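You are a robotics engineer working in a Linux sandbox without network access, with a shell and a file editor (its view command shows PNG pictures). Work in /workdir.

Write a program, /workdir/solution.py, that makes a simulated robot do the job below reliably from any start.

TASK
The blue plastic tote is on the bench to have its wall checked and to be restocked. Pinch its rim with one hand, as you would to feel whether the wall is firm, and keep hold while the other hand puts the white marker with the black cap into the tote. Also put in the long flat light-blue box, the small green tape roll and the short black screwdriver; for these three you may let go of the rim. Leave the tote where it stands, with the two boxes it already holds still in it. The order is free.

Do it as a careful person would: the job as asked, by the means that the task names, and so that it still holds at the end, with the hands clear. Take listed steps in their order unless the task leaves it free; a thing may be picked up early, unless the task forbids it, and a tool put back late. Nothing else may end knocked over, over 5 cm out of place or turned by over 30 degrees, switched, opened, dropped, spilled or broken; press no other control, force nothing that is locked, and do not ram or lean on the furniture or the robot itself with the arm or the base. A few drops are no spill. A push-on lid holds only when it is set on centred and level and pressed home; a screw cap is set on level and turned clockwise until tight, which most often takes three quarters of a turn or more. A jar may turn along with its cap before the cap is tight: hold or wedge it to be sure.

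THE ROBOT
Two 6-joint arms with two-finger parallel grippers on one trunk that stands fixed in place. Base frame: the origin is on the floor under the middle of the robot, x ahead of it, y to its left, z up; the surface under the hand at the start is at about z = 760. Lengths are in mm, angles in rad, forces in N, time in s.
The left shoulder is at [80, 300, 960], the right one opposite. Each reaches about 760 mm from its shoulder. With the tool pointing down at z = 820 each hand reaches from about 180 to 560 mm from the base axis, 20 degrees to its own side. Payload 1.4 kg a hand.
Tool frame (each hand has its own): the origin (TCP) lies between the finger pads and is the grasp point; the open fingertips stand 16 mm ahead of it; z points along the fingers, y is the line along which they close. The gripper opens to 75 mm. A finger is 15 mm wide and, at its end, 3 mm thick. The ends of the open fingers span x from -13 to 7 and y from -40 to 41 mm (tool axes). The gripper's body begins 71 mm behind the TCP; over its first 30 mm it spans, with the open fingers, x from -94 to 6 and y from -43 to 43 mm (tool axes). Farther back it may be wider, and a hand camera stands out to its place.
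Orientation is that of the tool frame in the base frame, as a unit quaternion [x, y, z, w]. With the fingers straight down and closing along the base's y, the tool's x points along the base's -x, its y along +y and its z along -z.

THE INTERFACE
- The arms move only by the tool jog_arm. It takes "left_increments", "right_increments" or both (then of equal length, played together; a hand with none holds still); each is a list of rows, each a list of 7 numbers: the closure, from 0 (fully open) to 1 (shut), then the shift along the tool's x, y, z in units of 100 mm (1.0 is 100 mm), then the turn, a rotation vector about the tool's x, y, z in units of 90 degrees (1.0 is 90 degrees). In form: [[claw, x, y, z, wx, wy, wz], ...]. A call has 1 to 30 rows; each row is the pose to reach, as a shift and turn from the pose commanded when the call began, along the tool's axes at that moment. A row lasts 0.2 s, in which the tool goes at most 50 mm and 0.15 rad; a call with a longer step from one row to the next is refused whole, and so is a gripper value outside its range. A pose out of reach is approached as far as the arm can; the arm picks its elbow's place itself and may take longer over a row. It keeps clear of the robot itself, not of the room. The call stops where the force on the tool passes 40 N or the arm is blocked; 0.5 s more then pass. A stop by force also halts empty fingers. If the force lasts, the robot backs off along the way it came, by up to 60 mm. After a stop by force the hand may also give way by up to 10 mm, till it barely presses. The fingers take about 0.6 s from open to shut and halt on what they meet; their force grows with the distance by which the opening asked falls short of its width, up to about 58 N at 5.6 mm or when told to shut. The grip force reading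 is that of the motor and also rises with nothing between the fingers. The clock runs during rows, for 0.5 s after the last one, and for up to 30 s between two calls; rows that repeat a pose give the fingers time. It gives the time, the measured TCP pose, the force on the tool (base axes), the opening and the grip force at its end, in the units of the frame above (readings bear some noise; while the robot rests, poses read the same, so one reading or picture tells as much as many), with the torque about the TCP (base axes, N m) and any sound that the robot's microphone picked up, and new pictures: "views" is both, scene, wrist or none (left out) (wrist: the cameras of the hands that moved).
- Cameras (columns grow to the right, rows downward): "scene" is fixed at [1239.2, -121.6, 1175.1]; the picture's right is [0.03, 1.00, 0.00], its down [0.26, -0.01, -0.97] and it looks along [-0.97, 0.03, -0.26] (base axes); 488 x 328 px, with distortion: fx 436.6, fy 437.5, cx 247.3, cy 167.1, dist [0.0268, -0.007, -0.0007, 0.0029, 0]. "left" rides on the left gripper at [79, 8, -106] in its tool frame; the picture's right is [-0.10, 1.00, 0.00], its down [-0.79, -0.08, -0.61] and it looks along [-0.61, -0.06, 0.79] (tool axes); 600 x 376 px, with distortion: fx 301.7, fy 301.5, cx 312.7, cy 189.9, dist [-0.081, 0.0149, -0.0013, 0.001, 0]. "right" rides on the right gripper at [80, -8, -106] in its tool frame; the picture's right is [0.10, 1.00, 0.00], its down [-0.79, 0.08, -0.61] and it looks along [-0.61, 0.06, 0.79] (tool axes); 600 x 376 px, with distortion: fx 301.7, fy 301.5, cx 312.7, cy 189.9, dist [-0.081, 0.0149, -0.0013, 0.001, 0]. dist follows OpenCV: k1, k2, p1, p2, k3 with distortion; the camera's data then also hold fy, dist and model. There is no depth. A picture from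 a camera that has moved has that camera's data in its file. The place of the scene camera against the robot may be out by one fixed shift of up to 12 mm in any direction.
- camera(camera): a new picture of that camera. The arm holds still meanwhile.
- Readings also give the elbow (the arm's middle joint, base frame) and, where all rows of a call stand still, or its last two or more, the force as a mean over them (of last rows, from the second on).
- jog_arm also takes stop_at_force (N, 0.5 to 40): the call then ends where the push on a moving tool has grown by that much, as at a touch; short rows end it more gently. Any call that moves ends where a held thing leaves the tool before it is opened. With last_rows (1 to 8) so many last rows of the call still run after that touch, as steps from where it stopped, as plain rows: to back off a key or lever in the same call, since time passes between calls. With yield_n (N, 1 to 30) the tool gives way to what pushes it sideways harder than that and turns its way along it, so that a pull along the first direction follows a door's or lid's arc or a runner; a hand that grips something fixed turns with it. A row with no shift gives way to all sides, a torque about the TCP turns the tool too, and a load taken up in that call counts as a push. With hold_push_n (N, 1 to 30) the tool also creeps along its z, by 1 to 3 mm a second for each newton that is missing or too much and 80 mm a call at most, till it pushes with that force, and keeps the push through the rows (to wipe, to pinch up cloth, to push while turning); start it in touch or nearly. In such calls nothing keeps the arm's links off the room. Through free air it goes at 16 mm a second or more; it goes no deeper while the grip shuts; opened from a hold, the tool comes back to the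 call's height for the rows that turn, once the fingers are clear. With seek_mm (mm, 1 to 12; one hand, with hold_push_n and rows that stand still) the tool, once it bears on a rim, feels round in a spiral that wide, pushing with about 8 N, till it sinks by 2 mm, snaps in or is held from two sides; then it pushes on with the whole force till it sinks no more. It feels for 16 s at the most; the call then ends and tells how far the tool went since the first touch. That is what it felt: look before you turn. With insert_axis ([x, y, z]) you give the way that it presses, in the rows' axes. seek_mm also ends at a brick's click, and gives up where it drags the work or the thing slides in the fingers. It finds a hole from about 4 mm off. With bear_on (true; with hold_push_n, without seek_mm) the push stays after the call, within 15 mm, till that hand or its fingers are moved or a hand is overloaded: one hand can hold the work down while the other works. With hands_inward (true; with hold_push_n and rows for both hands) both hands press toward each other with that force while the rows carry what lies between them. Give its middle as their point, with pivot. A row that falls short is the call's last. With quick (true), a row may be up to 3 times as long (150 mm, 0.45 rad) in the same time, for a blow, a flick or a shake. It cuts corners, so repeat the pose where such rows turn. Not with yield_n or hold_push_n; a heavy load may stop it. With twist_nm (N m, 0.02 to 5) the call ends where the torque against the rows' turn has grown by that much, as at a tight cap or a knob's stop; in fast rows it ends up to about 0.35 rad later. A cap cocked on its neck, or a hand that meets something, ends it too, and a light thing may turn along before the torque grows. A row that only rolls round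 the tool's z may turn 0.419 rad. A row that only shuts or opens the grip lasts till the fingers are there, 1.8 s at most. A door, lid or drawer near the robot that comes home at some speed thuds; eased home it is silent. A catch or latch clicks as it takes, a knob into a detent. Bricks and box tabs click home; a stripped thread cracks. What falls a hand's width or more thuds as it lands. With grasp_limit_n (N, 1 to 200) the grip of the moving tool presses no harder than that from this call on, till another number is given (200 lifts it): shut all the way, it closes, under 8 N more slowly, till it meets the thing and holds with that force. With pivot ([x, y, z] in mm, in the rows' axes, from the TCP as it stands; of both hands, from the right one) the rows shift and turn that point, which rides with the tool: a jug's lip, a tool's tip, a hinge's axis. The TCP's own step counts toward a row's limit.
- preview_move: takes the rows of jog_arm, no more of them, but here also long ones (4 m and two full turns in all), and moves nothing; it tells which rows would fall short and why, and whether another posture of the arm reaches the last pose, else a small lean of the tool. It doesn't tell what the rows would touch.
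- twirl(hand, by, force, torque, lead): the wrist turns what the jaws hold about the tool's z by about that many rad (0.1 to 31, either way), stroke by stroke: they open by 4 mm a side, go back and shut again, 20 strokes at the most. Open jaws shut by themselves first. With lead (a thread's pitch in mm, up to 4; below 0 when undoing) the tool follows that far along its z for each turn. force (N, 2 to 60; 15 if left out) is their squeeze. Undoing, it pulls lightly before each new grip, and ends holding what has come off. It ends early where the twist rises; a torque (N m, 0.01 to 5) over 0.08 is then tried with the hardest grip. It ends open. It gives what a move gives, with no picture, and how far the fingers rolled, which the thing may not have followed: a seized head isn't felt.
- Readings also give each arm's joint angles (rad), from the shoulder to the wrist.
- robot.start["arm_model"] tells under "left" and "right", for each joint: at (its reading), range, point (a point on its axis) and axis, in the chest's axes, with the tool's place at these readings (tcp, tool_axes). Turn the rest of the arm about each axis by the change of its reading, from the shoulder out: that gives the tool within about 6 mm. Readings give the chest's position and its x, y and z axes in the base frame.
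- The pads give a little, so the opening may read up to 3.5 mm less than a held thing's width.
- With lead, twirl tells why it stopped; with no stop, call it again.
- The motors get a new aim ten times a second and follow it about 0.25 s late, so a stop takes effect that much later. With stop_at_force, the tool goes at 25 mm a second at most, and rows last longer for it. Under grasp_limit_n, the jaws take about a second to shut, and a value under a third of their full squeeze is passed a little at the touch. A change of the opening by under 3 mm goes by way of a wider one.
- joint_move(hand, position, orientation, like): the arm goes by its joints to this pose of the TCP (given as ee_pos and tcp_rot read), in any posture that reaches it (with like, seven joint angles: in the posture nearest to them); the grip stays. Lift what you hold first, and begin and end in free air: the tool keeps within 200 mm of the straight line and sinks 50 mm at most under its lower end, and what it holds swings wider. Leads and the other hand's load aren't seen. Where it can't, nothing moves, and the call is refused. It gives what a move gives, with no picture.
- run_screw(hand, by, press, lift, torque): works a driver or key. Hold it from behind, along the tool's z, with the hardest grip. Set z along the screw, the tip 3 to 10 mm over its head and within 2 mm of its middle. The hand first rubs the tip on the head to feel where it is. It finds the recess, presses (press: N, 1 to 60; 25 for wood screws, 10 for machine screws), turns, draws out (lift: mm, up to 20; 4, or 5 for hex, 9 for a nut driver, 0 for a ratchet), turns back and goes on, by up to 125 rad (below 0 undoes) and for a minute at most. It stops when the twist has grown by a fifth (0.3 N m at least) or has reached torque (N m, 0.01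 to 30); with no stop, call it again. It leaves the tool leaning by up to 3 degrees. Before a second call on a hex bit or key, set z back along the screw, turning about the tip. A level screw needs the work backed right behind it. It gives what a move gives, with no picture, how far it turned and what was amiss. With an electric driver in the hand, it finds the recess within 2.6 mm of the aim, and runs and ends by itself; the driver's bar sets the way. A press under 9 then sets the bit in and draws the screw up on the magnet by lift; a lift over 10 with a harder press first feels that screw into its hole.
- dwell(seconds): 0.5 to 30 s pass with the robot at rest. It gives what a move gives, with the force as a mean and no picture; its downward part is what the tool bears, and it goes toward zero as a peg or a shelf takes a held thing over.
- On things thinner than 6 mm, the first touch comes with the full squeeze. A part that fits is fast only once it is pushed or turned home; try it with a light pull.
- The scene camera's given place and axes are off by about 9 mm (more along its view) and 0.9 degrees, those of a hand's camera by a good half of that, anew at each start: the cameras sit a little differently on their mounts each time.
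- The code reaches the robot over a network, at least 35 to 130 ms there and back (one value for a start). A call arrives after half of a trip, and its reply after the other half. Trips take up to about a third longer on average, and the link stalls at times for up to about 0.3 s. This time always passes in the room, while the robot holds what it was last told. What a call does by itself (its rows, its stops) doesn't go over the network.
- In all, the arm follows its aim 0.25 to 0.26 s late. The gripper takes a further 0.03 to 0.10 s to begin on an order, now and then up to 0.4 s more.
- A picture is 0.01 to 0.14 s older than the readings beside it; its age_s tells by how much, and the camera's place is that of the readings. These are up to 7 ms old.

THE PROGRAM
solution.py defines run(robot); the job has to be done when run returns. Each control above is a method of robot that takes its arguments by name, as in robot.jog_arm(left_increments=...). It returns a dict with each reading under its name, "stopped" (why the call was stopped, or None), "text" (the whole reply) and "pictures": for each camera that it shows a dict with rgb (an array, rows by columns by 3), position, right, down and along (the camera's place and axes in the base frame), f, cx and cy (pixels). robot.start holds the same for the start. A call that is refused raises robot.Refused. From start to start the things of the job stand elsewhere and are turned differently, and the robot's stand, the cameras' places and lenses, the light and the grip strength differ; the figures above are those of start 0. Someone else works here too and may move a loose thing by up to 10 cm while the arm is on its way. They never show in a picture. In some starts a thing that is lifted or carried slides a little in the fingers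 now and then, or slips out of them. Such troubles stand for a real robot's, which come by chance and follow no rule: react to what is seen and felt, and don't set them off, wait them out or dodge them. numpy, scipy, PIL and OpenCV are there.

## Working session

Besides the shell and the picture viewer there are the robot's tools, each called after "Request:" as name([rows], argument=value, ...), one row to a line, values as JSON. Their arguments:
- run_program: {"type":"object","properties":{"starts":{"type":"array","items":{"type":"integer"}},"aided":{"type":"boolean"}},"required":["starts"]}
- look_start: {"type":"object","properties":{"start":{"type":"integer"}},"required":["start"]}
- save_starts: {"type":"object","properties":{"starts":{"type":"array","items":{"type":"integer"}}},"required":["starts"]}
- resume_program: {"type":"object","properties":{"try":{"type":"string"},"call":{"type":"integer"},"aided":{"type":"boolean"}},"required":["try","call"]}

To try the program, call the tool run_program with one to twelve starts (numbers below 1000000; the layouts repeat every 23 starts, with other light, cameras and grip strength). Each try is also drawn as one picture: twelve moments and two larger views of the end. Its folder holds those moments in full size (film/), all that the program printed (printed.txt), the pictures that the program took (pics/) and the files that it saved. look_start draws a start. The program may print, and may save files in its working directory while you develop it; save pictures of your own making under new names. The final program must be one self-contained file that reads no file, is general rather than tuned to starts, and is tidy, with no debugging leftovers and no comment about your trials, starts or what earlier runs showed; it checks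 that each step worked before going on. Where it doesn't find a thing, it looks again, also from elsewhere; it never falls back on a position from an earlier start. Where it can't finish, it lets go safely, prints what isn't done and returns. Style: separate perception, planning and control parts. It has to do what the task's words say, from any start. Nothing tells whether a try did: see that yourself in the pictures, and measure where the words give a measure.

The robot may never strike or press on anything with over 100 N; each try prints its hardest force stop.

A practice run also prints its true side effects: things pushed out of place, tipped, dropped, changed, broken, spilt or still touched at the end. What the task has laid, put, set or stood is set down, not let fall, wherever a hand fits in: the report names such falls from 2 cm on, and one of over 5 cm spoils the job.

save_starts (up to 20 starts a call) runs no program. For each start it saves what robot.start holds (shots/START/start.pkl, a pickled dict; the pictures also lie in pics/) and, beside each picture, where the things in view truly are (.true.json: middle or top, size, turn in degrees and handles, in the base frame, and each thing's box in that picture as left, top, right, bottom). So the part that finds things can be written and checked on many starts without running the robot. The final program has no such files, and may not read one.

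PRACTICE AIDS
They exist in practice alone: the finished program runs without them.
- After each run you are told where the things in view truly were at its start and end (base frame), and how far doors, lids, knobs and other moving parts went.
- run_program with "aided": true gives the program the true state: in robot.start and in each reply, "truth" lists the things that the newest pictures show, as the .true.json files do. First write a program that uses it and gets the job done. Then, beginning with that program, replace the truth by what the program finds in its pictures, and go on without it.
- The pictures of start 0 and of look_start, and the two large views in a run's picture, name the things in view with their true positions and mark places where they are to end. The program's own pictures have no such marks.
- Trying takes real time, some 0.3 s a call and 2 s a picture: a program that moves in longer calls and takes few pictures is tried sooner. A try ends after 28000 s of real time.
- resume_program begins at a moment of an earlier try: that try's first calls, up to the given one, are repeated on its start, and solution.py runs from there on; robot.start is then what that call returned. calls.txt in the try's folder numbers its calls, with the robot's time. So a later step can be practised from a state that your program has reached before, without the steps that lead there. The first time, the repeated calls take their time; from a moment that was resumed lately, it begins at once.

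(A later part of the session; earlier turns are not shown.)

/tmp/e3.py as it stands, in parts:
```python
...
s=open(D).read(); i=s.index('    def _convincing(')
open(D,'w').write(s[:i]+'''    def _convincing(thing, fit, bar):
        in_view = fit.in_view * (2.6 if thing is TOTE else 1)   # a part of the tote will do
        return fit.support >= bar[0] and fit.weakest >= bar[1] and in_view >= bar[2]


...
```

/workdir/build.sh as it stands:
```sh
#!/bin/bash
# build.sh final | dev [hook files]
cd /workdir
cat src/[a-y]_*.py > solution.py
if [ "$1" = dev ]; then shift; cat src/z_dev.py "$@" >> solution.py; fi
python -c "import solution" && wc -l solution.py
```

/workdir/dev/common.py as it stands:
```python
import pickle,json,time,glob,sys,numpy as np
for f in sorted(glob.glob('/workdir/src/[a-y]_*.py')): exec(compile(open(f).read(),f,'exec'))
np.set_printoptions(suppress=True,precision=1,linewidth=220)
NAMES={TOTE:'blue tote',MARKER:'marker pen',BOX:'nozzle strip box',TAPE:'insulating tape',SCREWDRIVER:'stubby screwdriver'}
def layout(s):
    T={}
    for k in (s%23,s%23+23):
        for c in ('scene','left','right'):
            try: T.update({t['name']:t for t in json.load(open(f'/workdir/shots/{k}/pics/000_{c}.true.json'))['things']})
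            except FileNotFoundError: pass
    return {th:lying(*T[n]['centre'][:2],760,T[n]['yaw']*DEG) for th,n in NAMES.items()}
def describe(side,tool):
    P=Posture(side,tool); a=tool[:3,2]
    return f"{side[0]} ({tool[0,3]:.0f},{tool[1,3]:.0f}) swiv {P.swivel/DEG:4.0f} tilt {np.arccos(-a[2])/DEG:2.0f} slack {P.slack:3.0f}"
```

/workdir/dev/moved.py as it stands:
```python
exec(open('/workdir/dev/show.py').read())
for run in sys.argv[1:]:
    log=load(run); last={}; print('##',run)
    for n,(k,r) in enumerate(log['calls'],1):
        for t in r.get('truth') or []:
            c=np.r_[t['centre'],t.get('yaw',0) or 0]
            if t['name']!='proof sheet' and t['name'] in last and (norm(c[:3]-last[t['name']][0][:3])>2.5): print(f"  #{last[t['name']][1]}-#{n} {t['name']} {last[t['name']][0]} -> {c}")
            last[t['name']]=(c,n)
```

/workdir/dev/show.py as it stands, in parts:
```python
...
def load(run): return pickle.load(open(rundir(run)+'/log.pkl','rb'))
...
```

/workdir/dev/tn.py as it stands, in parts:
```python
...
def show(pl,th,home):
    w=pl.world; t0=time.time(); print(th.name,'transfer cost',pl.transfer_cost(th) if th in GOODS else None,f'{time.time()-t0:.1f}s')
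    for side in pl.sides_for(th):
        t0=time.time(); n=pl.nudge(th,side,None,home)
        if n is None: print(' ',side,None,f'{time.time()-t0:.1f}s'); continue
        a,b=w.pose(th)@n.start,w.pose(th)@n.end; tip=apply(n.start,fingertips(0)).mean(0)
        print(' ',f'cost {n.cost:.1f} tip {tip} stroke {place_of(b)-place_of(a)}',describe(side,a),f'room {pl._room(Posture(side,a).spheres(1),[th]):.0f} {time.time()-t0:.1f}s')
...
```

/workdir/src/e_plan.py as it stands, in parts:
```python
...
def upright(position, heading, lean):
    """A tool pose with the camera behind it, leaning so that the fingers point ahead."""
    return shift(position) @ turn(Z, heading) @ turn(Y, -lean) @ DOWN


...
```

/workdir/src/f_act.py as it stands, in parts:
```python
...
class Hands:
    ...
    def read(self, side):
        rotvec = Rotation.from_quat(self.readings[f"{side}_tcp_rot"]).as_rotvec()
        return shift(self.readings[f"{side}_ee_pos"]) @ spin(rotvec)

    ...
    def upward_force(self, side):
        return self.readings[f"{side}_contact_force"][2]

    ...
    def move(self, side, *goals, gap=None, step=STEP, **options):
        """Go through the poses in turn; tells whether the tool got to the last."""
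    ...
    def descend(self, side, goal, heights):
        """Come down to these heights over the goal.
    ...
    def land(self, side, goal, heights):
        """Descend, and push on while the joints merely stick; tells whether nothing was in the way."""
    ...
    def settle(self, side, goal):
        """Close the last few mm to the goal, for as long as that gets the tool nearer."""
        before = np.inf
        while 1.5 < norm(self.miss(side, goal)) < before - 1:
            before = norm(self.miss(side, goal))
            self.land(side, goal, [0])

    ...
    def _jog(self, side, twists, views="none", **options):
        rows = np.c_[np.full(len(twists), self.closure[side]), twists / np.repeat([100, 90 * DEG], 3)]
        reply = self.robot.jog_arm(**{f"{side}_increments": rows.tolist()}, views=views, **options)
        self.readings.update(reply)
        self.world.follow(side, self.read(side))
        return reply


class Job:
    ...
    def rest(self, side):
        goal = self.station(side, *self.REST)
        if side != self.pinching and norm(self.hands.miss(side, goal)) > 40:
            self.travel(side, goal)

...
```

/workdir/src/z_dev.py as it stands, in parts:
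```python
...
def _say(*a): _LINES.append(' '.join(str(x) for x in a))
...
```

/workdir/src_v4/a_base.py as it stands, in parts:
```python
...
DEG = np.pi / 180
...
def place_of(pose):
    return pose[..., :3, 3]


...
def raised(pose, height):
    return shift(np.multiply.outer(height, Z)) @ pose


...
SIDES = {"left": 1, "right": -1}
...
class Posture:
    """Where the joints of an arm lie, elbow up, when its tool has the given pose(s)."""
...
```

```bash
cd /workdir; python dev/moved.py 20; awk '/== push/{c++} c>=1' runs/020_start219/trace.txt | grep -v "^      SEE marker.*v0.[6-9]" | cut -c1-200 | head -120
```

```text
## 20
  #51-#52 marker pen [ 539. -205.  770.   13.] -> [ 555. -207.  770.   15.]
  #74-#75 marker pen [ 555. -207.  770.   15.] -> [ 566. -235.  770.   46.]
  #107-#108 marker pen [ 566. -235.  770.   46.] -> [ 553. -241.  853.   45.]
  #107-#108 blue tote [540. -50. 804.   0.] -> [536. -53. 805.  -2.]
  #107-#108 filter box [497. -39. 795.  90.] -> [494. -40. 795.  88.]
  #107-#108 swab box [583. -50. 795.  90.] -> [579. -54. 796.  88.]
  #108-#109 marker pen [ 553. -241.  853.   45.] -> [ 564. -241.  908.   44.]
  #110-#111 marker pen [ 564. -241.  908.   44.] -> [544. -51. 881.  86.]
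  #112-#113 marker pen [544. -51. 881.  86.] -> [540. -51. 856.  85.]
  #114-#115 marker pen [540. -51. 856.  85.] -> [544. -47. 852.  85.]
  #114-#115 swab box [580. -53. 795.  88.] -> [583. -48. 795.  88.]
  #115-#116 marker pen [544. -47. 852.  85.] -> [544. -47. 849.  86.]
  #116-#117 marker pen [544. -47. 849.  86.] -> [543. -49. 843.  87.]
  #116-#117 swab box [583. -47. 795.  88.] -> [581. -47. 797.  88.]
  #117-#118 marker pen [543. -49. 843.  87.] -> [540. -50. 840.  88.]
  #117-#118 swab box [581. -47. 797.  88.] -> [579. -47. 799.  88.]
  #118-#119 marker pen [540. -50. 840.  88.] -> [535. -50. 835.  87.]
  #118-#119 swab box [579. -47. 799.  88.] -> [581. -47. 795.  88.]
  #119-#120 marker pen [535. -50. 835.  87.] -> [532. -51. 835.  84.]
  #120-#121 marker pen [532. -51. 835.  84.] -> [535. -51. 834.  87.]
== push marker right cost -0.2 tip [-82.4  13.5   6. ] stroke [ 75.1 -21.1   0. ] tilt 15 slack 21 goal [ 464.8 -209.1  781.1]
  #19 t135.1 r n20 d[-156.2  102.7  100.7]  -> [450.0, -240.9, 933.3] gap 74.9 ff 0.0 F [-0.5, -1.2, 2.2] 
    obs40 right hand err [  8.   8. -11.] [-2.6  2.2 -0.1] change [ 0. -0. -2.] [-0.1  0.1 -0. ]
  #21 t137.5 r n5 d[  0.   -1.  124.5]  -> [454.2, -210.4, 814.8] gap 0.0 ff 44.7 F [-0.8, -1.1, 2.6] 
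      no  marker at [ 551. -196.  760.] 14 err [12.  9.] 1 s0.96 w1.00 v0.14 l0.77 obs41
    obs41 right hand err [11. 12. -9.] [-2.3  2.3 -0.2] change [2. 2. 1.] [ 0.1 -0.1 -0.1] blue
  #23 t139.2 r n1 d[-6.7 -1.5 13.5]  -> [450.5, -212.0, 799.5] gap 0.0 ff 45.4 F [1.0, -0.4, 1.6] 
  #24 t140.0 r n1 d[-2.9  1.3  7.8]  -> [447.0, -213.3, 788.5] gap 0.0 ff 45.2 F [-2.1, 0.4, 0.9] 
  #25 t140.8 r n1 d[1.1 4.  0.3]  -> [454.9, -213.1, 789.2] gap 0.0 ff 45.2 F [0.0, 0.6, 0.5] 
  #26 t141.6 r n1 d[-1.  -3.5 -0.2]  -> [452.1, -213.5, 788.5] gap 0.0 ff 44.8 F [-0.9, 1.4, 1.5] 
  #27 t142.7 r n1 d[-2.9 -0.7 12.9] F -> [451.0, -213.5, 777.1] gap 0.0 ff 45.6 F [-0.4, 0.5, 1.9] 
    obs42 right hand err [12. 12. -8.] [-2.3  2.1 -0.4] change [ 1. -1.  1.] [ 0.1 -0.2 -0.3] blue
  #29 t144.3 r n1 d[-2.2  1.1  5.3] F -> [451.2, -213.9, 771.7] gap 0.0 ff 45.2 F [0.5, -0.7, 2.4] 
  #30 t146.9 r n10 d[ 0.2 78.8 -1.9] F -> [453.5, -214.8, 773.7] gap 0.0 ff 45.7 F [3.4, 0.6, 1.5] stopped in row 7 (right hand): the force on the tool changed by as much as was asked; the commanded p
== put_back 
  #31 t148.4 r n5 d[  34.   -24.5 -135.7]  -> [456.0, -213.5, 908.6] gap 0.0 ff 45.1 F [0.9, -0.2, -2.1] 
  #32 t153.0 r n20 d[-151.7  -68.1 -102.6]  -> [361.6, -366.5, 988.4] gap 75.1 ff 0.0 F [6.6, 1.0, 3.5] 
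  #33 t153.9 r n2 d[  3.4 -16.9  -9.2]  -> [351.3, -383.1, 995.6] gap 75.1 ff 0.1 F [2.1, -1.0, 0.9] 
  #35 t156.2 r n5 d[103.6 -18.9 -61.8]  -> [234.5, -398.8, 1004.6] gap 75.1 ff 0.1 F [1.4, 1.9, -1.9] 
  #37 t159.4 r n9 d[ 16.3 194.6 -12.3]  -> [266.1, -210.7, 1007.9] gap 75.1 ff 0.0 F [-3.4, -1.4, -4.1] 
  #39 t161.9 r n6 d[ 77.  -50.1  -9.8]  -> [241.6, -293.0, 997.8] gap 75.1 ff 0.0 F [2.4, 1.2, 2.8] 
  #41 t163.6 r n2 d[-26.6 -50.4  11.1]  -> [262.1, -342.5, 991.8] gap 75.1 ff 0.0 F [-4.7, 2.4, -3.5] 
   DISCOVER marker | q0.66 s0.96 w1.00 v0.63 l0.75 at [ 552. -195.  759.] 14 err [13. 10.] 1 | q0.20 s0.47 w0.47 v0.78 l0.44 at [ 691. -402.  757.] -107 err [ 152. -197.] 60
      SEE marker at [ 550. -199.  760.] 14 err [11.  6.] 1 s0.94 w0.90 v0.58 l0.68 obs43
== push marker right cost -0.1 tip [-82.4  13.5   6. ] stroke [ 75.  -21.3   0. ] tilt 15 slack 21 goal [ 464.6 -209.1  781.1]
  #42 t171.7 r n20 d[-173.9  106.4   89.6]  -> [452.1, -241.3, 931.6] gap 75.1 ff 0.1 F [0.2, -1.4, 2.8] 
    obs47 right hand err [  8.  11. -11.] [-2.8  2.1 -0. ] change [-0.  2. -1.] [-0.3  0.1  0.1] blue
  #44 t174.1 r n5 d[ -0.1  -2.6 122.5]  -> [454.1, -210.4, 813.7] gap 0.1 ff 43.2 F [2.5, -1.1, 0.9] 
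      no  marker at [ 553. -198.  760.] 14 err [14.  7.] 1 s0.91 w0.94 v0.13 l0.87 obs48
    obs48 right hand err [ 10.  12. -10.] [-2.5  2.3 -0.2] change [ 0. -1.  0.] [ 0.  -0.  -0.1] blue
  #46 t175.7 r n1 d[-5.7  2.3 12. ]  -> [454.4, -212.5, 800.4] gap 0.1 ff 42.9 F [-0.3, 0.3, 1.3] 
  #47 t176.5 r n1 d[-3.3  0.2  9.1]  -> [452.8, -212.8, 791.5] gap 0.1 ff 43.2 F [0.7, -0.2, 2.5] 
  #48 t177.7 r n1 d[-4.2  1.6 16. ] F -> [453.9, -213.7, 774.3] gap 0.1 ff 43.4 F [0.3, 0.4, 2.1] 
    obs49 right hand err [12. 11. -8.] [-2.5  2.1 -0.4] change [ 1. -1.  1.] [ 0.  -0.1 -0.3] blue
  #50 t179.3 r n1 d[-2.1  1.1  3.1] F -> [452.8, -215.2, 771.6] gap 0.1 ff 42.8 F [-3.7, 1.4, 3.3] 
  #51 t180.1 r n1 d[0.3 1.7 0.9] F -> [452.7, -214.6, 771.3] gap 0.1 ff 43.3 F [-2.3, -1.2, 3.9] 
  #52 t184.0 r n11 d[ 0.8 80.1 -2.2] F -> [471.1, -220.9, 774.7] gap 0.1 ff 43.3 F [2.9, 0.1, 1.2] stopped in row 11 (right hand): the force on the tool changed by as much as was asked; the commanded 
== put_back 
  #53 t185.5 r n5 d[  26.7  -53.5 -128.8]  -> [455.1, -219.1, 907.7] gap 0.1 ff 43.0 F [-0.9, -0.4, -2.2] 
  #54 t190.1 r n20 d[-147.4  -73.2  -96.8]  -> [361.3, -367.7, 987.8] gap 74.4 ff 0.1 F [3.5, 0.9, 0.4] 
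  #55 t191.0 r n2 d[  3.4 -16.4  -9.1]  -> [351.1, -381.4, 995.2] gap 74.4 ff 0.1 F [5.0, -0.4, 3.7] 
  #57 t193.3 r n5 d[102.9 -19.9 -62.6]  -> [233.0, -402.0, 1005.2] gap 74.4 ff 0.0 F [0.8, 0.3, 0.3] 
  #59 t196.5 r n9 d[ 16.  198.2 -13.3]  -> [268.6, -208.9, 1007.6] gap 74.4 ff 0.1 F [-1.0, -1.4, 0.9] 
  #61 t199.2 r n7 d[ 80.1 -49.2 -11.2]  -> [238.8, -291.0, 997.1] gap 74.4 ff 0.1 F [3.0, 0.9, 3.2] 
  #63 t201.1 r n3 d[-29.6 -52.   10.8]  -> [264.0, -344.5, 993.1] gap 74.4 ff 0.1 F [-4.6, 1.4, -4.4] 
   DISCOVER marker | q0.73 s0.97 w1.00 v0.69 l0.76 at [ 570. -198.  759.] 16 err [15.  9.] 1 | q0.15 s0.40 w0.36 v0.63 l0.62 at [ 695. -383.  759.] -113 err [ 140. -176.] 52
      SEE marker at [ 566. -200.  760.] 16 err [11.  7.] 1 s0.96 w1.00 v0.59 l0.51 obs51
== push marker right cost 0.4 tip [-59.  27.   6.] stroke [ 21.8 -74.9   0. ] tilt 41 slack 135 goal [ 498.1 -198.7  778.6]
  #64 t206.3 r n7 d[-124.7   32.3   94.8]  -> [402.0, -312.6, 919.6] gap 74.4 ff 0.1 F [-4.0, 2.3, -0.1] 
    obs54 right hand err [-11.   3.  -2.] [-0.8 -2.2 -0.9] change [ 3. -1.  2.] [-0.3  0.5  0.3] blue scre
  #66 t209.3 r n8 d[-40.   18.7 170.3]  -> [493.9, -203.1, 818.6] gap 0.0 ff 45.5 F [-0.8, -1.8, 2.2] 
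    obs55 right hand err [-15.   4.   2.] [-1.8 -2.1 -1. ] change [-1. -4.  4.] [-0.2  0.1 -0.2] blue
  #68 t210.9 r n1 d[14.1 -6.4  9.5]  -> [484.2, -203.0, 800.9] gap 0.0 ff 45.5 F [0.9, -0.9, 1.4] 
  #69 t211.7 r n1 d[ 1.7 -4.6  6.3]  -> [486.2, -203.0, 793.1] gap 0.0 ff 45.1 F [-2.4, 0.7, 2.4] 
  #70 t212.9 r n1 d[ 7.1 -8.  11.9] F -> [485.7, -204.6, 777.2] gap 0.0 ff 45.9 F [0.0, 0.2, 1.9] 
      SEE marker at [ 567. -200.  760.] 16 err [12.  7.] 1 s0.73 w0.69 v0.54 l0.10 obs56
    obs56 right hand err [-12.   6.   0.] [-1.8 -2.2 -0.9] change [ 3.  2. -1.] [ 0.  -0.   0.1] blue
  #72 t214.7 r n1 d[ 0.4 -3.5  5.3] F -> [483.2, -204.8, 768.3] gap 0.0 ff 45.4 F [-5.2, 0.1, 2.3] 
  #73 t215.5 r n1 d[-5.3  0.3 -0.9] F -> [486.3, -205.2, 769.6] gap 0.0 ff 45.4 F [-5.2, 0.6, 1.6] 
  #74 t216.2 r n1 d[-1.9  0.6 -0.6] F -> [489.3, -204.8, 770.4] gap 0.0 ff 45.1 F [0.0, 0.2, -0.2] 
  #75 t219.8 r n10 d[-17.8 -65.5 -33. ] F -> [511.2, -277.3, 774.1] gap 0.0 ff 45.2 F [-7.6, 2.9, 1.1] 
== put_back 
  #76 t221.3 r n5 d[ -60.3   67.7 -109.7]  -> [514.0, -280.8, 904.2] gap 0.0 ff 45.2 F [-3.1, 1.8, -2.4] 
  #77 t223.5 r n8 d[ 119.4   -7.8 -174.6]  -> [353.2, -380.1, 997.9] gap 74.7 ff 0.0 F [4.2, 0.0, 1.8] 
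  #79 t225.8 r n5 d[106.6 -19.2 -63.8]  -> [230.8, -400.7, 1004.9] gap 74.7 ff 0.1 F [2.0, -0.2, 3.0] 
  #81 t229.1 r n9 d[ 14.6 196.1 -14.4]  -> [266.7, -211.5, 1009.5] gap 74.7 ff 0.0 F [-1.0, 1.2, -0.3] 
  #83 t231.6 r n6 d[ 79.  -48.8  -8.9]  -> [235.8, -292.0, 996.2] gap 74.7 ff 0.1 F [2.5, 2.1, 2.1] 
  #85 t233.7 r n3 d[-30.8 -51.8  10. ]  -> [263.9, -343.3, 992.1] gap 74.7 ff 0.1 F [-3.7, 2.8, -5.0] 
   DISCOVER marker | q0.79 s0.95 w0.95 v0.83 l0.73 at [ 581. -229.  759.] 47 err [15.  6.] 1 | q0.18 s0.46 w0.21 v0.89 l0.77 at [ 696. -390.  760.] -107 err [ 130. -155.] 27
== pinch_rim 
  #86 t241.1 l n11 d[-149.4 -273.4  105.2]  -> [447.1, 73.6, 926.7] gap 74.8 ff 0.2 F [2.7, -1.3, 0.7] 
      SEE blue tot at [552. -38. 760.] 1 err [12. 12.] 1 s0.90 w0.81 v0.69 l0.73 obs61
    obs61 left hand err [-5. 15. -2.] [-3.3  0.9 -1.2] change [-1. -6.  2.] [-0.5  0.6  0.2] ligh
  #88 t243.2 l n3 d[-28.2  10.4  50.2]  -> [492.5, 79.8, 892.9] gap 57.2 ff 0.0 F [-7.3, 3.6, 0.0] 
      SEE blue tot at [552. -37. 760.] 1 err [12. 13.] 1 s0.99 w1.00 v0.33 l0.84 obs62
    obs62 left hand err [-5. 16.  1.] [-3.2  0.7 -1.2] change [-1. -1.  3.] [-0.  -0.2  0. ]
  #90 t245.7 l n1 d[ 6.9  3.2 11. ]  -> [489.5, 83.0, 876.7] gap 37.8 ff 0.1 F [2.5, -1.7, 0.9] 
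  #91 t246.4 l n1 d[ 2.6 -0.9  7.2]  -> [490.5, 82.2, 873.5] gap 37.8 ff 0.0 F [-0.5, -0.1, 1.5] 
  #92 t247.8 l n1 d[ 8.2  0.5 18.7] F -> [490.1, 82.4, 853.1] gap 37.8 ff 0.0 F [-2.7, 0.8, 0.8] 
      SEE blue tot at [552. -37. 760.] 1 err [12. 13.] 1 s0.91 w0.75 v0.34 l0.80 obs63
    obs63 left hand err [-6. 15.  1.] [-3.   0.8 -1.2] change [-1. -1.  1.] [0.2 0.1 0. ]
  #94 t249.5 l n1 d[2.7 0.5 2.7] F -> [489.2, 81.0, 849.1] gap 37.8 ff 0.0 F [5.5, -1.7, 2.2] 
  #95 t250.3 l n1 d[1.1 1.7 0.4] F -> [487.9, 83.3, 845.4] gap 37.8 ff 0.1 F [1.1, -0.8, 1.6] 
  #96 t253.4 l n4 d[0. 0. 0.]  -> [488.0, 83.5, 843.8] gap 11.6 ff 23.7 F [-2.5, 2.1, 0.9] 
== plan 
== pick_up marker right cost 2.9 spot [ 1.3 -0. ] 90 tilt 36 slack 33 goal [551.  -67.8 845. ]
  #97 t258.3 r n11 d[-187.6    6.9  106.4]  -> [465.2, -338.8, 915.3] gap 74.7 ff 0.1 F [-7.2, 4.0, -1.6] 
    obs64 right hand err [-15.  -4.  -1.] [ 0.9 -2.5 -0.9] change [1. 0. 1.] [-0.   0.2  0.1]
  #99 t261.4 r n8 d[-45.8  -5.5 149.6]  -> [553.8, -255.8, 821.6] gap 41.7 ff 0.1 F [-2.4, -0.8, 2.7] 
    obs65 right hand err [-16.  -3.  -0.] [ 0.4 -2.9 -0.7] change [ 1. -1.  0.] [ 0.  -0.1  0. ]
  #101 t263.0 r n1 d[13.4  4.3 17.1]  -> [549.6, -254.5, 799.5] gap 41.7 ff 0.0 F [0.7, -0.7, 2.7] 
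  #102 t263.8 r n1 d[4.5 0.9 7.1]  -> [548.5, -254.3, 791.4] gap 41.7 ff 0.1 F [1.2, -0.8, 2.3] 
  #103 t265.0 r n1 d[ 8.4  0.1 13.9] F -> [548.5, -253.8, 774.4] gap 41.7 ff 0.1 F [-0.9, -1.6, 2.2] 
    obs66 right hand err [-18.  -3.   2.] [ 0.4 -3.  -0.6] change [-0.  0.  2.] [ 0.1 -0.1  0.1]
  #105 t266.6 r n1 d[ 3.5 -0.6  1.5] F -> [547.7, -254.5, 771.8] gap 41.7 ff 0.0 F [1.1, -0.4, 3.0] 
  #106 t267.3 r n1 d[ 1.3 -0.6 -0.1] F -> [547.1, -255.1, 771.0] gap 41.6 ff 0.0 F [0.5, 0.5, 2.6] 
  #107 t270.2 r n4 d[0. 0. 0.]  -> [548.5, -256.5, 770.6] gap 15.9 ff 23.1 F [1.3, -0.8, 2.2] 
  #108 t271.8 r n5 d[ -69.3   -1.1 -107.2]  -> [535.8, -260.4, 864.5] gap 16.0 ff 23.4 F [4.1, -0.6, -5.0] 
  #109 t272.8 r n2 d[-16.2   1.2 -30.2]  -> [545.6, -258.6, 920.5] gap 16.0 ff 23.2 F [-2.2, 0.8, -2.3] 
    in hand marker [0. 0. 0.] [0. 0. 0.]
== set_down marker right cost 2.9 spot [ 1.3 -0. ] 90 tilt 36 slack 32 goal [551.2 -67.5 845. ]
  #111 t275.9 r n9 d[-90.9 123.9  99.8]  -> [544.9, -79.3, 891.6] gap 16.0 ff 22.7 F [-11.3, -2.6, -2.4] 
    in hand marker [0. 0. 0.] [0. 0. 0.]
      SEE blue tot at [551. -38. 760.] 1 err [14. 14.] 3 s1.00 w1.00 v0.45 l0.92 obs67
    obs67 right hand err [-13. -12.   1.] [ 0.9 -1.9 -1.8] change [ 2. -4.  2.] [-0.7  0.4 -0.8]
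  #113 t277.6 r n1 d[ 9.6  7.5 13.5]  -> [539.8, -79.5, 867.8] gap 16.0 ff 23.4 F [8.1, 1.8, 0.3] 
  #114 t278.3 r n1 d[1.2 0.4 1. ]  -> [539.9, -79.7, 867.3] gap 16.0 ff 23.0 F [5.4, 0.8, 0.9] 
  #115 t279.6 r n1 d[10.5  2.6 15.6] F -> [543.4, -76.1, 859.9] gap 15.9 ff 23.0 F [0.5, -0.9, 2.7] 
  #116 t281.0 r n1 d[14.   6.7 13.4] F -> [544.6, -76.4, 855.3] gap 15.9 ff 22.4 F [-1.9, -1.3, 4.3] 
  #117 t281.9 r n1 d[6.7 6.1 3.4] F -> [543.7, -78.7, 847.0] gap 15.9 ff 23.0 F [-6.0, -2.6, 2.2] 
  #118 t282.8 r n1 d[4.6 4.9 4.6] F -> [541.1, -79.8, 842.1] gap 15.9 ff 22.6 F [-0.4, -0.8, 5.0] 
== release 
  #119 t284.0 r n2 d[0. 0. 0.]  -> [539.0, -80.8, 839.2] gap 28.9 ff 0.1 F [0.2, -0.8, 3.8] 
  #120 t285.1 r n3 d[-19.   -4.2 -29. ]  -> [524.8, -87.2, 851.3] gap 28.6 ff 0.0 F [-0.1, -0.6, -1.1] 
  #121 t286.3 r n3 d[-34.2  -3.3 -57.2]  -> [526.5, -86.8, 910.4] gap 28.6 ff 0.1 F [-0.7, -0.2, -1.4] 
  #122 t287.4 r n3 d[ 52.4  -3.9 -37.3]  -> [534.3, -148.0, 920.5] gap 75.0 ff 0.0 F [10.8, 2.3, 1.8] 
      SEE marker at [549. -40. 826.] 90 err [14. 11.] 3 s0.92 w0.71 v1.00 l0.28 obs68
    obs68 right hand err [-13. -14.   2.] [ 1.  -1.8 -1.9] change [-1. -3.  3.] [-0.5  0.1 -0.5] blue
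== withdraw 
== put_back 
```

```bash
cd /workdir; cat > dev/q.py <<'E'
exec(open('/workdir/dev/show.py').read())
log=load(20)
for n in (30,52): print(log['calls'][n-1][1]['stopped'])
for n in range(105,124):
    k,r=log['calls'][n-1]; T={t['name']:t for t in r.get('truth') or []}
    print(n,r['left_ee_pos'],r['left_contact_force'],r['right_contact_force'],*[(nm[:4],T[nm]['centre'],T[nm].get('foot_top_z')) for nm in ('blue tote','swab box','filter box') if nm in T])
for d in sorted(glob.glob('/workdir/runs/01[2-58]*')):
    log=pickle.load(open(d+'/log.pkl','rb')); z={}
    for n,(k,r) in enumerate(log['calls'],1):
        for t in r.get('truth') or []:
            if t['name'] in ('swab box','filter box','blue tote'): z.setdefault(t['name'],[]).append((t['centre'][2],n))
    bad={k:(v[0][0],max(v)) for k,v in z.items() if max(v)[0]-v[0][0]>=1.5}
    if bad: print(d[-12:],bad)
E
python dev/q.py
```

```text
stopped in row 7 (right hand): the force on the tool changed by as much as was asked; the commanded pose now lies on the row's line, as far along as the tool got
stopped in row 11 (right hand): the force on the tool changed by as much as was asked; the commanded pose now lies on the row's line, as far along as the tool got
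105 [488.1, 83.1, 843.8] [-2.1, 1.2, 1.1] [1.1, -0.4, 3.0] ('blue', [540.0, -50.0, 804.0], [760.0, 848.0]) ('swab', [583.0, -50.0, 795.0], [764.0, 826.0]) ('filt', [497.0, -39.0, 795.0], [764.0, 826.0])
106 [488.1, 83.0, 843.8] [-2.6, 1.1, 0.4] [0.5, 0.5, 2.6] ('blue', [540.0, -50.0, 804.0], [760.0, 848.0]) ('swab', [583.0, -50.0, 795.0], [764.0, 826.0]) ('filt', [497.0, -39.0, 795.0], [764.0, 826.0])
107 [488.1, 83.0, 843.8] [-2.6, 1.5, 1.3] [1.3, -0.8, 2.2] ('blue', [540.0, -50.0, 804.0], [760.0, 848.0]) ('swab', [583.0, -50.0, 795.0], [764.0, 826.0]) ('filt', [497.0, -39.0, 795.0], [764.0, 826.0])
108 [487.9, 81.4, 844.0] [-4.3, 2.4, 0.9] [4.1, -0.6, -5.0] ('blue', [536.0, -53.0, 805.0], [760.0, 849.0]) ('swab', [579.0, -54.0, 796.0], [764.0, 827.0]) ('filt', [494.0, -40.0, 795.0], [764.0, 826.0])
109 [487.7, 81.7, 844.0] [-2.6, 3.1, 0.0] [-2.2, 0.8, -2.3] ('blue', [537.0, -52.0, 804.0], [760.0, 849.0]) ('swab', [580.0, -53.0, 795.0], [764.0, 826.0]) ('filt', [494.0, -40.0, 795.0], [764.0, 826.0])
110 [487.7, 81.7, 844.0] [-2.5, 2.2, -0.6] [0.2, 0.2, -1.8] ('blue', [537.0, -52.0, 804.0], [760.0, 849.0]) ('swab', [580.0, -53.0, 795.0], [764.0, 826.0]) ('filt', [494.0, -40.0, 795.0], [764.0, 826.0])
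111 [487.6, 81.6, 843.9] [-2.1, 0.9, 0.5] [-11.3, -2.6, -2.4] ('blue', [537.0, -52.0, 804.0], [760.0, 849.0]) ('swab', [580.0, -53.0, 795.0], [764.0, 826.0]) ('filt', [494.0, -40.0, 795.0], [764.0, 826.0])
112 [487.6, 81.6, 843.9] [-3.3, 1.2, -0.3] [-6.9, -1.8, -1.1] ('blue', [537.0, -52.0, 804.0], [760.0, 849.0]) ('swab', [580.0, -53.0, 795.0], [764.0, 826.0]) ('filt', [494.0, -40.0, 795.0], [764.0, 826.0])
113 [487.7, 81.6, 843.9] [-1.4, 0.8, 0.4] [8.1, 1.8, 0.3] ('blue', [537.0, -52.0, 804.0], [760.0, 848.0]) ('swab', [580.0, -53.0, 795.0], [764.0, 826.0]) ('filt', [494.0, -40.0, 795.0], [764.0, 826.0])
114 [487.7, 81.6, 843.9] [-2.8, 1.7, -0.1] [5.4, 0.8, 0.9] ('blue', [537.0, -52.0, 804.0], [760.0, 848.0]) ('swab', [580.0, -53.0, 795.0], [764.0, 826.0]) ('filt', [494.0, -40.0, 795.0], [764.0, 826.0])
115 [487.6, 81.5, 843.8] [-2.5, 0.8, 0.0] [0.5, -0.9, 2.7] ('blue', [537.0, -52.0, 804.0], [760.0, 848.0]) ('swab', [583.0, -48.0, 795.0], [764.0, 826.0]) ('filt', [494.0, -40.0, 795.0], [764.0, 826.0])
116 [487.7, 81.6, 843.8] [-2.8, 2.1, 0.4] [-1.9, -1.3, 4.3] ('blue', [537.0, -52.0, 804.0], [760.0, 848.0]) ('swab', [583.0, -47.0, 795.0], [764.0, 826.0]) ('filt', [494.0, -40.0, 795.0], [764.0, 826.0])
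117 [487.7, 81.6, 843.8] [-2.4, 1.6, -0.6] [-6.0, -2.6, 2.2] ('blue', [537.0, -52.0, 804.0], [760.0, 848.0]) ('swab', [581.0, -47.0, 797.0], [764.0, 829.0]) ('filt', [494.0, -40.0, 795.0], [764.0, 826.0])
118 [487.7, 81.6, 843.8] [-2.0, 1.3, -0.4] [-0.4, -0.8, 5.0] ('blue', [537.0, -52.0, 804.0], [760.0, 848.0]) ('swab', [579.0, -47.0, 799.0], [764.0, 834.0]) ('filt', [494.0, -40.0, 795.0], [764.0, 826.0])
119 [487.7, 81.6, 843.8] [-2.2, 1.9, -0.1] [0.2, -0.8, 3.8] ('blue', [537.0, -52.0, 804.0], [760.0, 848.0]) ('swab', [581.0, -47.0, 795.0], [764.0, 826.0]) ('filt', [494.0, -40.0, 795.0], [764.0, 826.0])
120 [487.6, 81.5, 843.9] [-2.5, 1.9, 0.8] [-0.1, -0.6, -1.1] ('blue', [537.0, -52.0, 804.0], [760.0, 848.0]) ('swab', [581.0, -47.0, 795.0], [764.0, 826.0]) ('filt', [492.0, -41.0, 795.0], [764.0, 826.0])
121 [487.7, 81.5, 843.9] [-2.4, 0.9, -0.1] [-0.7, -0.2, -1.4] ('blue', [537.0, -52.0, 804.0], [760.0, 848.0]) ('swab', [581.0, -47.0, 795.0], [764.0, 826.0]) ('filt', [492.0, -41.0, 795.0], [764.0, 826.0])
122 [487.6, 81.5, 843.9] [-2.4, 2.2, 1.3] [10.8, 2.3, 1.8] ('blue', [537.0, -52.0, 804.0], [760.0, 848.0]) ('swab', [581.0, -47.0, 795.0], [764.0, 826.0]) ('filt', [492.0, -41.0, 795.0], [764.0, 826.0])
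123 [487.7, 81.5, 843.9] [-2.3, 1.5, 0.7] [6.4, 0.5, 1.6] ('blue', [537.0, -52.0, 804.0], [760.0, 848.0]) ('swab', [581.0, -47.0, 795.0], [764.0, 826.0]) ('filt', [492.0, -41.0, 795.0], [764.0, 826.0])Traceback (most recent call last):
  File "/workdir/dev/q.py", line 8, in <module>
    log=pickle.load(open(d+'/log.pkl','rb')); z={}
                    ~~~~^^^^^^^^^^^^^^^^^^^
FileNotFoundError: [Errno 2] No such file or directory: '/workdir/runs/012_start111/log.pkl'
```

View /workdir/runs/020_start219/film.png

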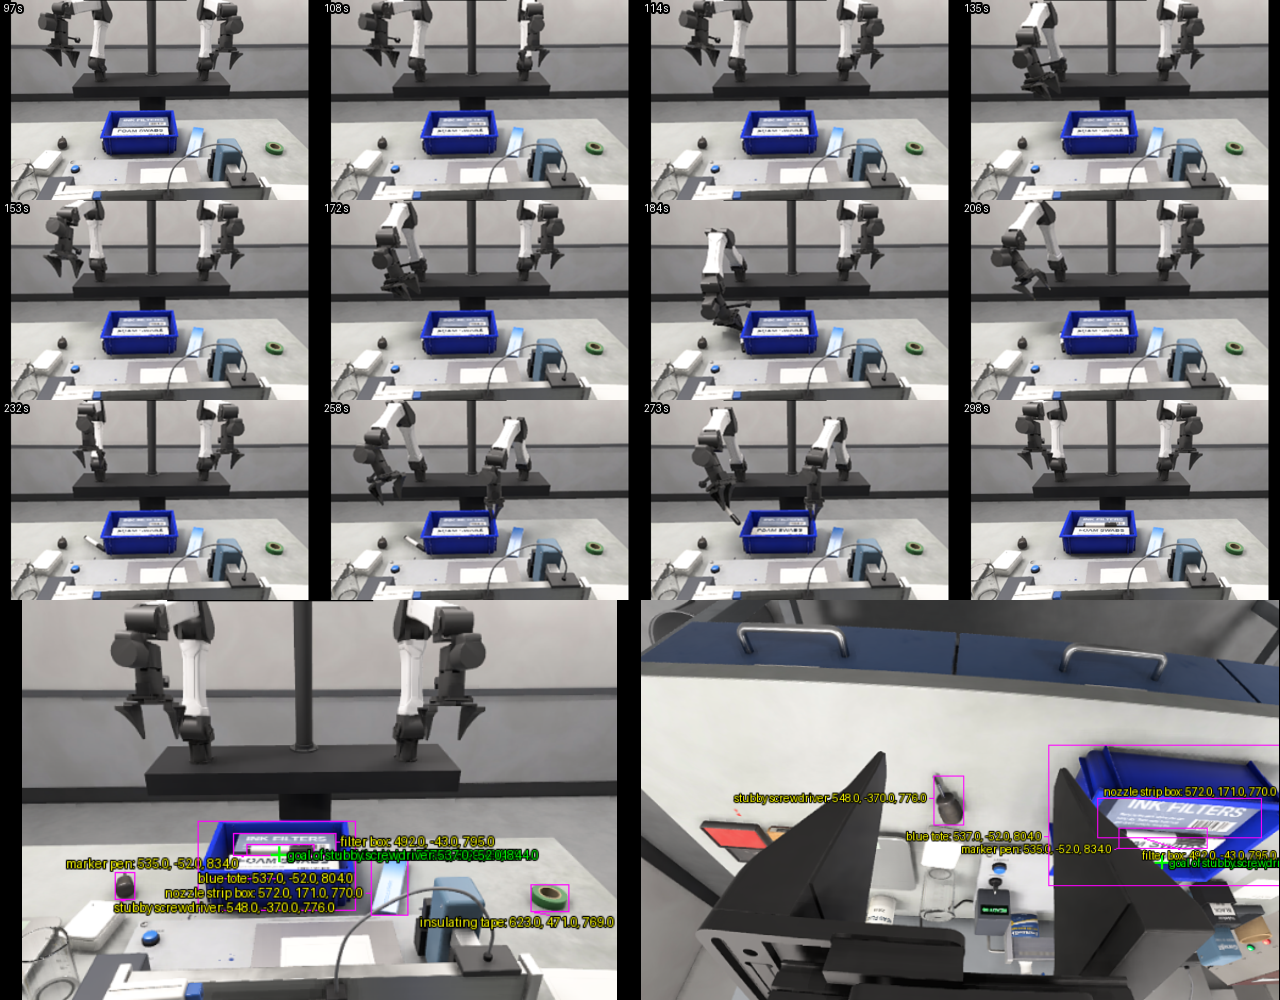

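```bash
cd /workdir; cat > dev/h_stroke.py <<'E'

def _do(s):
    h=s.hands; rows=[]
    for side in SIDES:
      for x,y in ((360,380),(460,330),(550,330)):
        for ang in range(0,360,45 if x==460 else 90):
            goal=upright([x,y*SIDES[side],850],0,(15 if x<500 else 30)*DEG)
            h.move(side,raised(goal,90)); h.move(side,raised(goal,40)); h.descend(side,goal,[30,21]); h.land(side,goal,[5]); h.settle(side,goal)
            p0=h.read(side); way=np.array([np.cos(ang*DEG),np.sin(ang*DEG),0]); out=[]; f0=h.upward_force(side)
            for i in range(5):
                R=h.read(side)[:3,:3]
                h._jog(side,np.c_[np.outer([7.5,15],R.T@way),np.zeros((2,3))])
                d=place_of(h.read(side))-place_of(p0); out.append((d@way,d@np.cross(Z,way),d[2]))
            out=np.array(out); _say(side,x,ang,'radial %.2f'%(Posture(side,goal).outward@way),'f0',f0,'along',out[:,0].round(),'aside',out[:,1].round(),'z',out[:,2].round())
      s.rest(side)
Job.do=_do
E
./build.sh dev dev/h_stroke.py
```

```text
1798 solution.py
```

Request:
run_program(starts=[19], aided=true)

```text
start 19: the program ran to its end; ended at 378 s after 366 calls; force stops 0; side effects: none; picture: runs/021_start19/film.png
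truly, at the start (base frame, mm): marker pen middle [469.0, -383.0, 769.0], turned -3.0 degrees; blue tote middle [499.0, -78.0, 804.0], turned 13.0 degrees; nozzle strip box middle [371.0, 249.0, 770.0], turned -101.0 degrees; insulating tape middle [487.0, 377.0, 769.0], turned -169.0 degrees; stubby screwdriver middle [472.0, -495.0, 776.0], turned -84.0 degrees; filter box middle [455.0, -78.0, 795.0], turned 103.0 degrees; lint-free foam pad middle [635.0, -375.0, 776.0]; swab box middle [541.0, -68.0, 795.0], turned 103.0 degrees; blue print button middle [685.0, -262.0, 788.0], slid to -0.0 (shut 0.0, open 4.0); cartridge drawer middle [480.0, -140.0, 609.0], slid to 0.0 (shut 0.0, open 340.0); ink cartridge middle [727.0, 210.0, 835.0], turned -90.0 degrees; proof printer power switch middle [750.0, -262.0, 790.0], turned to 90.0 degrees (shut 0.0, open 90.0); bench scale tare button middle [634.0, -575.0, 779.0], slid to -0.0 (shut 0.0, open 2.0); lab beaker middle [770.0, -380.0, 807.0], turned -90.0 degrees; proof head middle [792.0, 210.0, 865.0], slid to 0.0 (shut 0.0, open 350.0); bench scale middle [720.0, -520.0, 769.0], turned -90.0 degrees
truly, at the end (base frame, mm): marker pen middle [469.0, -383.0, 769.0], turned -3.0 degrees; blue tote middle [500.0, -64.0, 804.0], turned 12.0 degrees; nozzle strip box middle [371.0, 249.0, 770.0], turned -101.0 degrees; insulating tape middle [487.0, 377.0, 769.0], turned -169.0 degrees; stubby screwdriver middle [472.0, -495.0, 776.0], turned -84.0 degrees; filter box middle [456.0, -64.0, 795.0], turned 102.0 degrees; lint-free foam pad middle [635.0, -375.0, 776.0]; swab box middle [542.0, -55.0, 795.0], turned 102.0 degrees; tool drawer middle [480.0, 310.0, 609.0], slid to 0.0 (shut 0.0, open 340.0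)
truly, parts that move: blue print button slides from 0 (shut) to 4 (open) mm: -0 at the start, -0 to -0 on the way, -0 at the end; cartridge drawer slides from 0 (shut) to 340 (open) mm: 0 at the start, 0 to 0 on the way, 0 at the end; proof printer power switch turns from 0 (shut) to 90 (open) degrees: 90 at the start, 90 to 90 on the way, 90 at the end; bench scale tare button slides from 0 (shut) to 2 (open) mm: -0 at the start, -0 to -0 on the way, -0 at the end; proof head slides from 0 (shut) to 350 (open) mm: 0 at the start, 0 to 0 on the way, 0 at the end; tool drawer slides from 0 (shut) to 340 (open) mm: 0 at the start, 0 to 0 on the way, 0 at the end
Not done: the marker wasn't put into the tote.
Not done: the light-blue box wasn't put into the tote.
Not done: the tape roll wasn't put into the tote.
Not done: the screwdriver wasn't put into the tote.
```

```bash
cd /workdir; grep radial runs/021*/trace.txt
```

```text
left 360 0 radial 0.97 f0 1.2 along [13. 29. 44. 59. 74.] aside [-2. -1. -0.  0.  0.] z [-4. -4. -3. -4. -3.]
left 360 90 radial 0.26 f0 2.4 along [13. 28. 42. 58. 73.] aside [5. 4. 3. 2. 2.] z [-4. -4. -2. -2. -2.]
left 360 180 radial -0.97 f0 2.6 along [15. 31. 45. 61. 75.] aside [ 1.  0. -0. -0. -1.] z [-4. -3. -3. -3. -3.]
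left 360 270 radial -0.26 f0 1.3 along [15. 29. 45. 59. 75.] aside [-0. -2. -2. -2. -2.] z [-3. -6. -5. -5. -5.]
left 460 0 radial 1.00 f0 -0.5 along [13. 29. 43. 58. 73.] aside [0. 1. 1. 2. 2.] z [1. 1. 1. 1. 1.]
left 460 45 radial 0.76 f0 1.3 along [13. 30. 45. 61. 76.] aside [1. 1. 1. 0. 0.] z [-3. -4. -3. -4. -4.]
left 460 90 radial 0.07 f0 1.7 along [15. 31. 46. 61. 76.] aside [2. 2. 2. 1. 1.] z [-1. -2. -2. -2. -3.]
left 460 135 radial -0.65 f0 1.6 along [17. 32. 48. 63. 78.] aside [3. 2. 1. 1. 2.] z [-9. -7. -7. -7. -7.]
left 460 180 radial -1.00 f0 1.4 along [18. 32. 48. 63. 77.] aside [0. 1. 1. 1. 0.] z [-9. -8. -9. -8. -9.]
left 460 225 radial -0.76 f0 1.8 along [17. 33. 47. 62. 77.] aside [-1. -1. -2. -2. -2.] z [-12. -10. -10. -10. -10.]
left 460 270 radial -0.07 f0 1.0 along [14. 29. 44. 59. 73.] aside [ 1.  1.  1.  0. -1.] z [ 0.  0.  0. -0. -1.]
left 460 315 radial 0.65 f0 0.3 along [16. 31. 45. 60. 76.] aside [-0.  0.  1.  2.  1.] z [-0.  2.  1.  1.  1.]
left 550 0 radial 1.00 f0 0.5 along [14. 29. 44. 59. 75.] aside [0. 1. 2. 0. 1.] z [ 0.  0.  0.  0. -0.]
left 550 90 radial 0.07 f0 0.9 along [13. 28. 43. 58. 74.] aside [2. 0. 0. 1. 1.] z [-4. -2. -3. -4. -3.]
left 550 180 radial -1.00 f0 1.5 along [17. 31. 47. 61. 76.] aside [0. 1. 0. 0. 0.] z [-11.  -9.  -9. -10. -10.]
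left 550 270 radial -0.07 f0 1.5 along [15. 28. 44. 58. 73.] aside [-2. -2. -2. -3. -4.] z [-4. -4. -4. -4. -4.]
right 360 0 radial 0.97 f0 2.2 along [12. 28. 42. 58. 73.] aside [-0. -0. -1. -1. -1.] z [-2. -2. -3. -2. -2.]
right 360 90 radial -0.26 f0 1.4 along [15. 30. 45. 60. 75.] aside [-0.  2.  2.  1.  1.] z [-1. -5. -4. -5. -5.]
right 360 180 radial -0.97 f0 -0.4 along [15. 30. 45. 60. 75.] aside [0. 1. 2. 2. 2.] z [-2. -2. -2. -2. -2.]
right 360 270 radial 0.26 f0 1.0 along [14. 29. 45. 59. 74.] aside [-3. -2. -2. -0.  0.] z [-2. -2. -2. -2. -2.]
right 460 0 radial 1.00 f0 0.1 along [13. 29. 42. 57. 74.] aside [ 0. -0. -0. -1. -1.] z [-1. -1. -1. -2. -2.]
right 460 45 radial 0.65 f0 -0.5 along [13. 27. 43. 57. 72.] aside [1. 2. 1. 1. 1.] z [-2. -2. -2. -2. -2.]
right 460 90 radial -0.07 f0 1.8 along [14. 30. 44. 54. 69.] aside [ 0. -0.  0.  1.  2.] z [-1. -1. -1. -1. -1.]
right 460 135 radial -0.76 f0 2.4 along [17. 32. 47. 62. 77.] aside [3. 3. 2. 1. 2.] z [-11.  -9. -10. -11. -11.]
right 460 180 radial -1.00 f0 2.1 along [18. 33. 48. 64. 78.] aside [-1. -1. -1. -0. -0.] z [-7. -6. -6. -7. -6.]
right 460 225 radial -0.65 f0 2.2 along [18. 31. 46. 61. 76.] aside [-3. -3. -3. -4. -3.] z [-11. -10.  -9.  -9.  -9.]
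right 460 270 radial 0.07 f0 1.2 along [15. 29. 44. 59. 74.] aside [-1. -3. -3. -3. -3.] z [-2. -4. -4. -5. -5.]
right 460 315 radial 0.76 f0 1.9 along [11. 26. 42. 57. 71.] aside [ 0.  0. -1.  1.  1.] z [-4. -4. -4. -3. -2.]
right 550 0 radial 1.00 f0 0.4 along [15. 29. 45. 60. 75.] aside [-1. -1. -1. -2. -2.] z [-1. -0.  1.  1.  1.]
right 550 90 radial -0.07 f0 1.0 along [15. 30. 44. 60. 74.] aside [1. 1. 2. 2. 4.] z [-2. -3. -3. -4. -6.]
right 550 180 radial -1.00 f0 1.8 along [20. 33. 49. 64. 79.] aside [-1. -1. -2. -3. -3.] z [-12. -12. -12. -11. -11.]
right 550 270 radial 0.07 f0 1.7 along [15. 29. 44. 58. 74.] aside [-1. -3. -3. -3. -4.] z [-1. -4. -4. -4. -4.]
```

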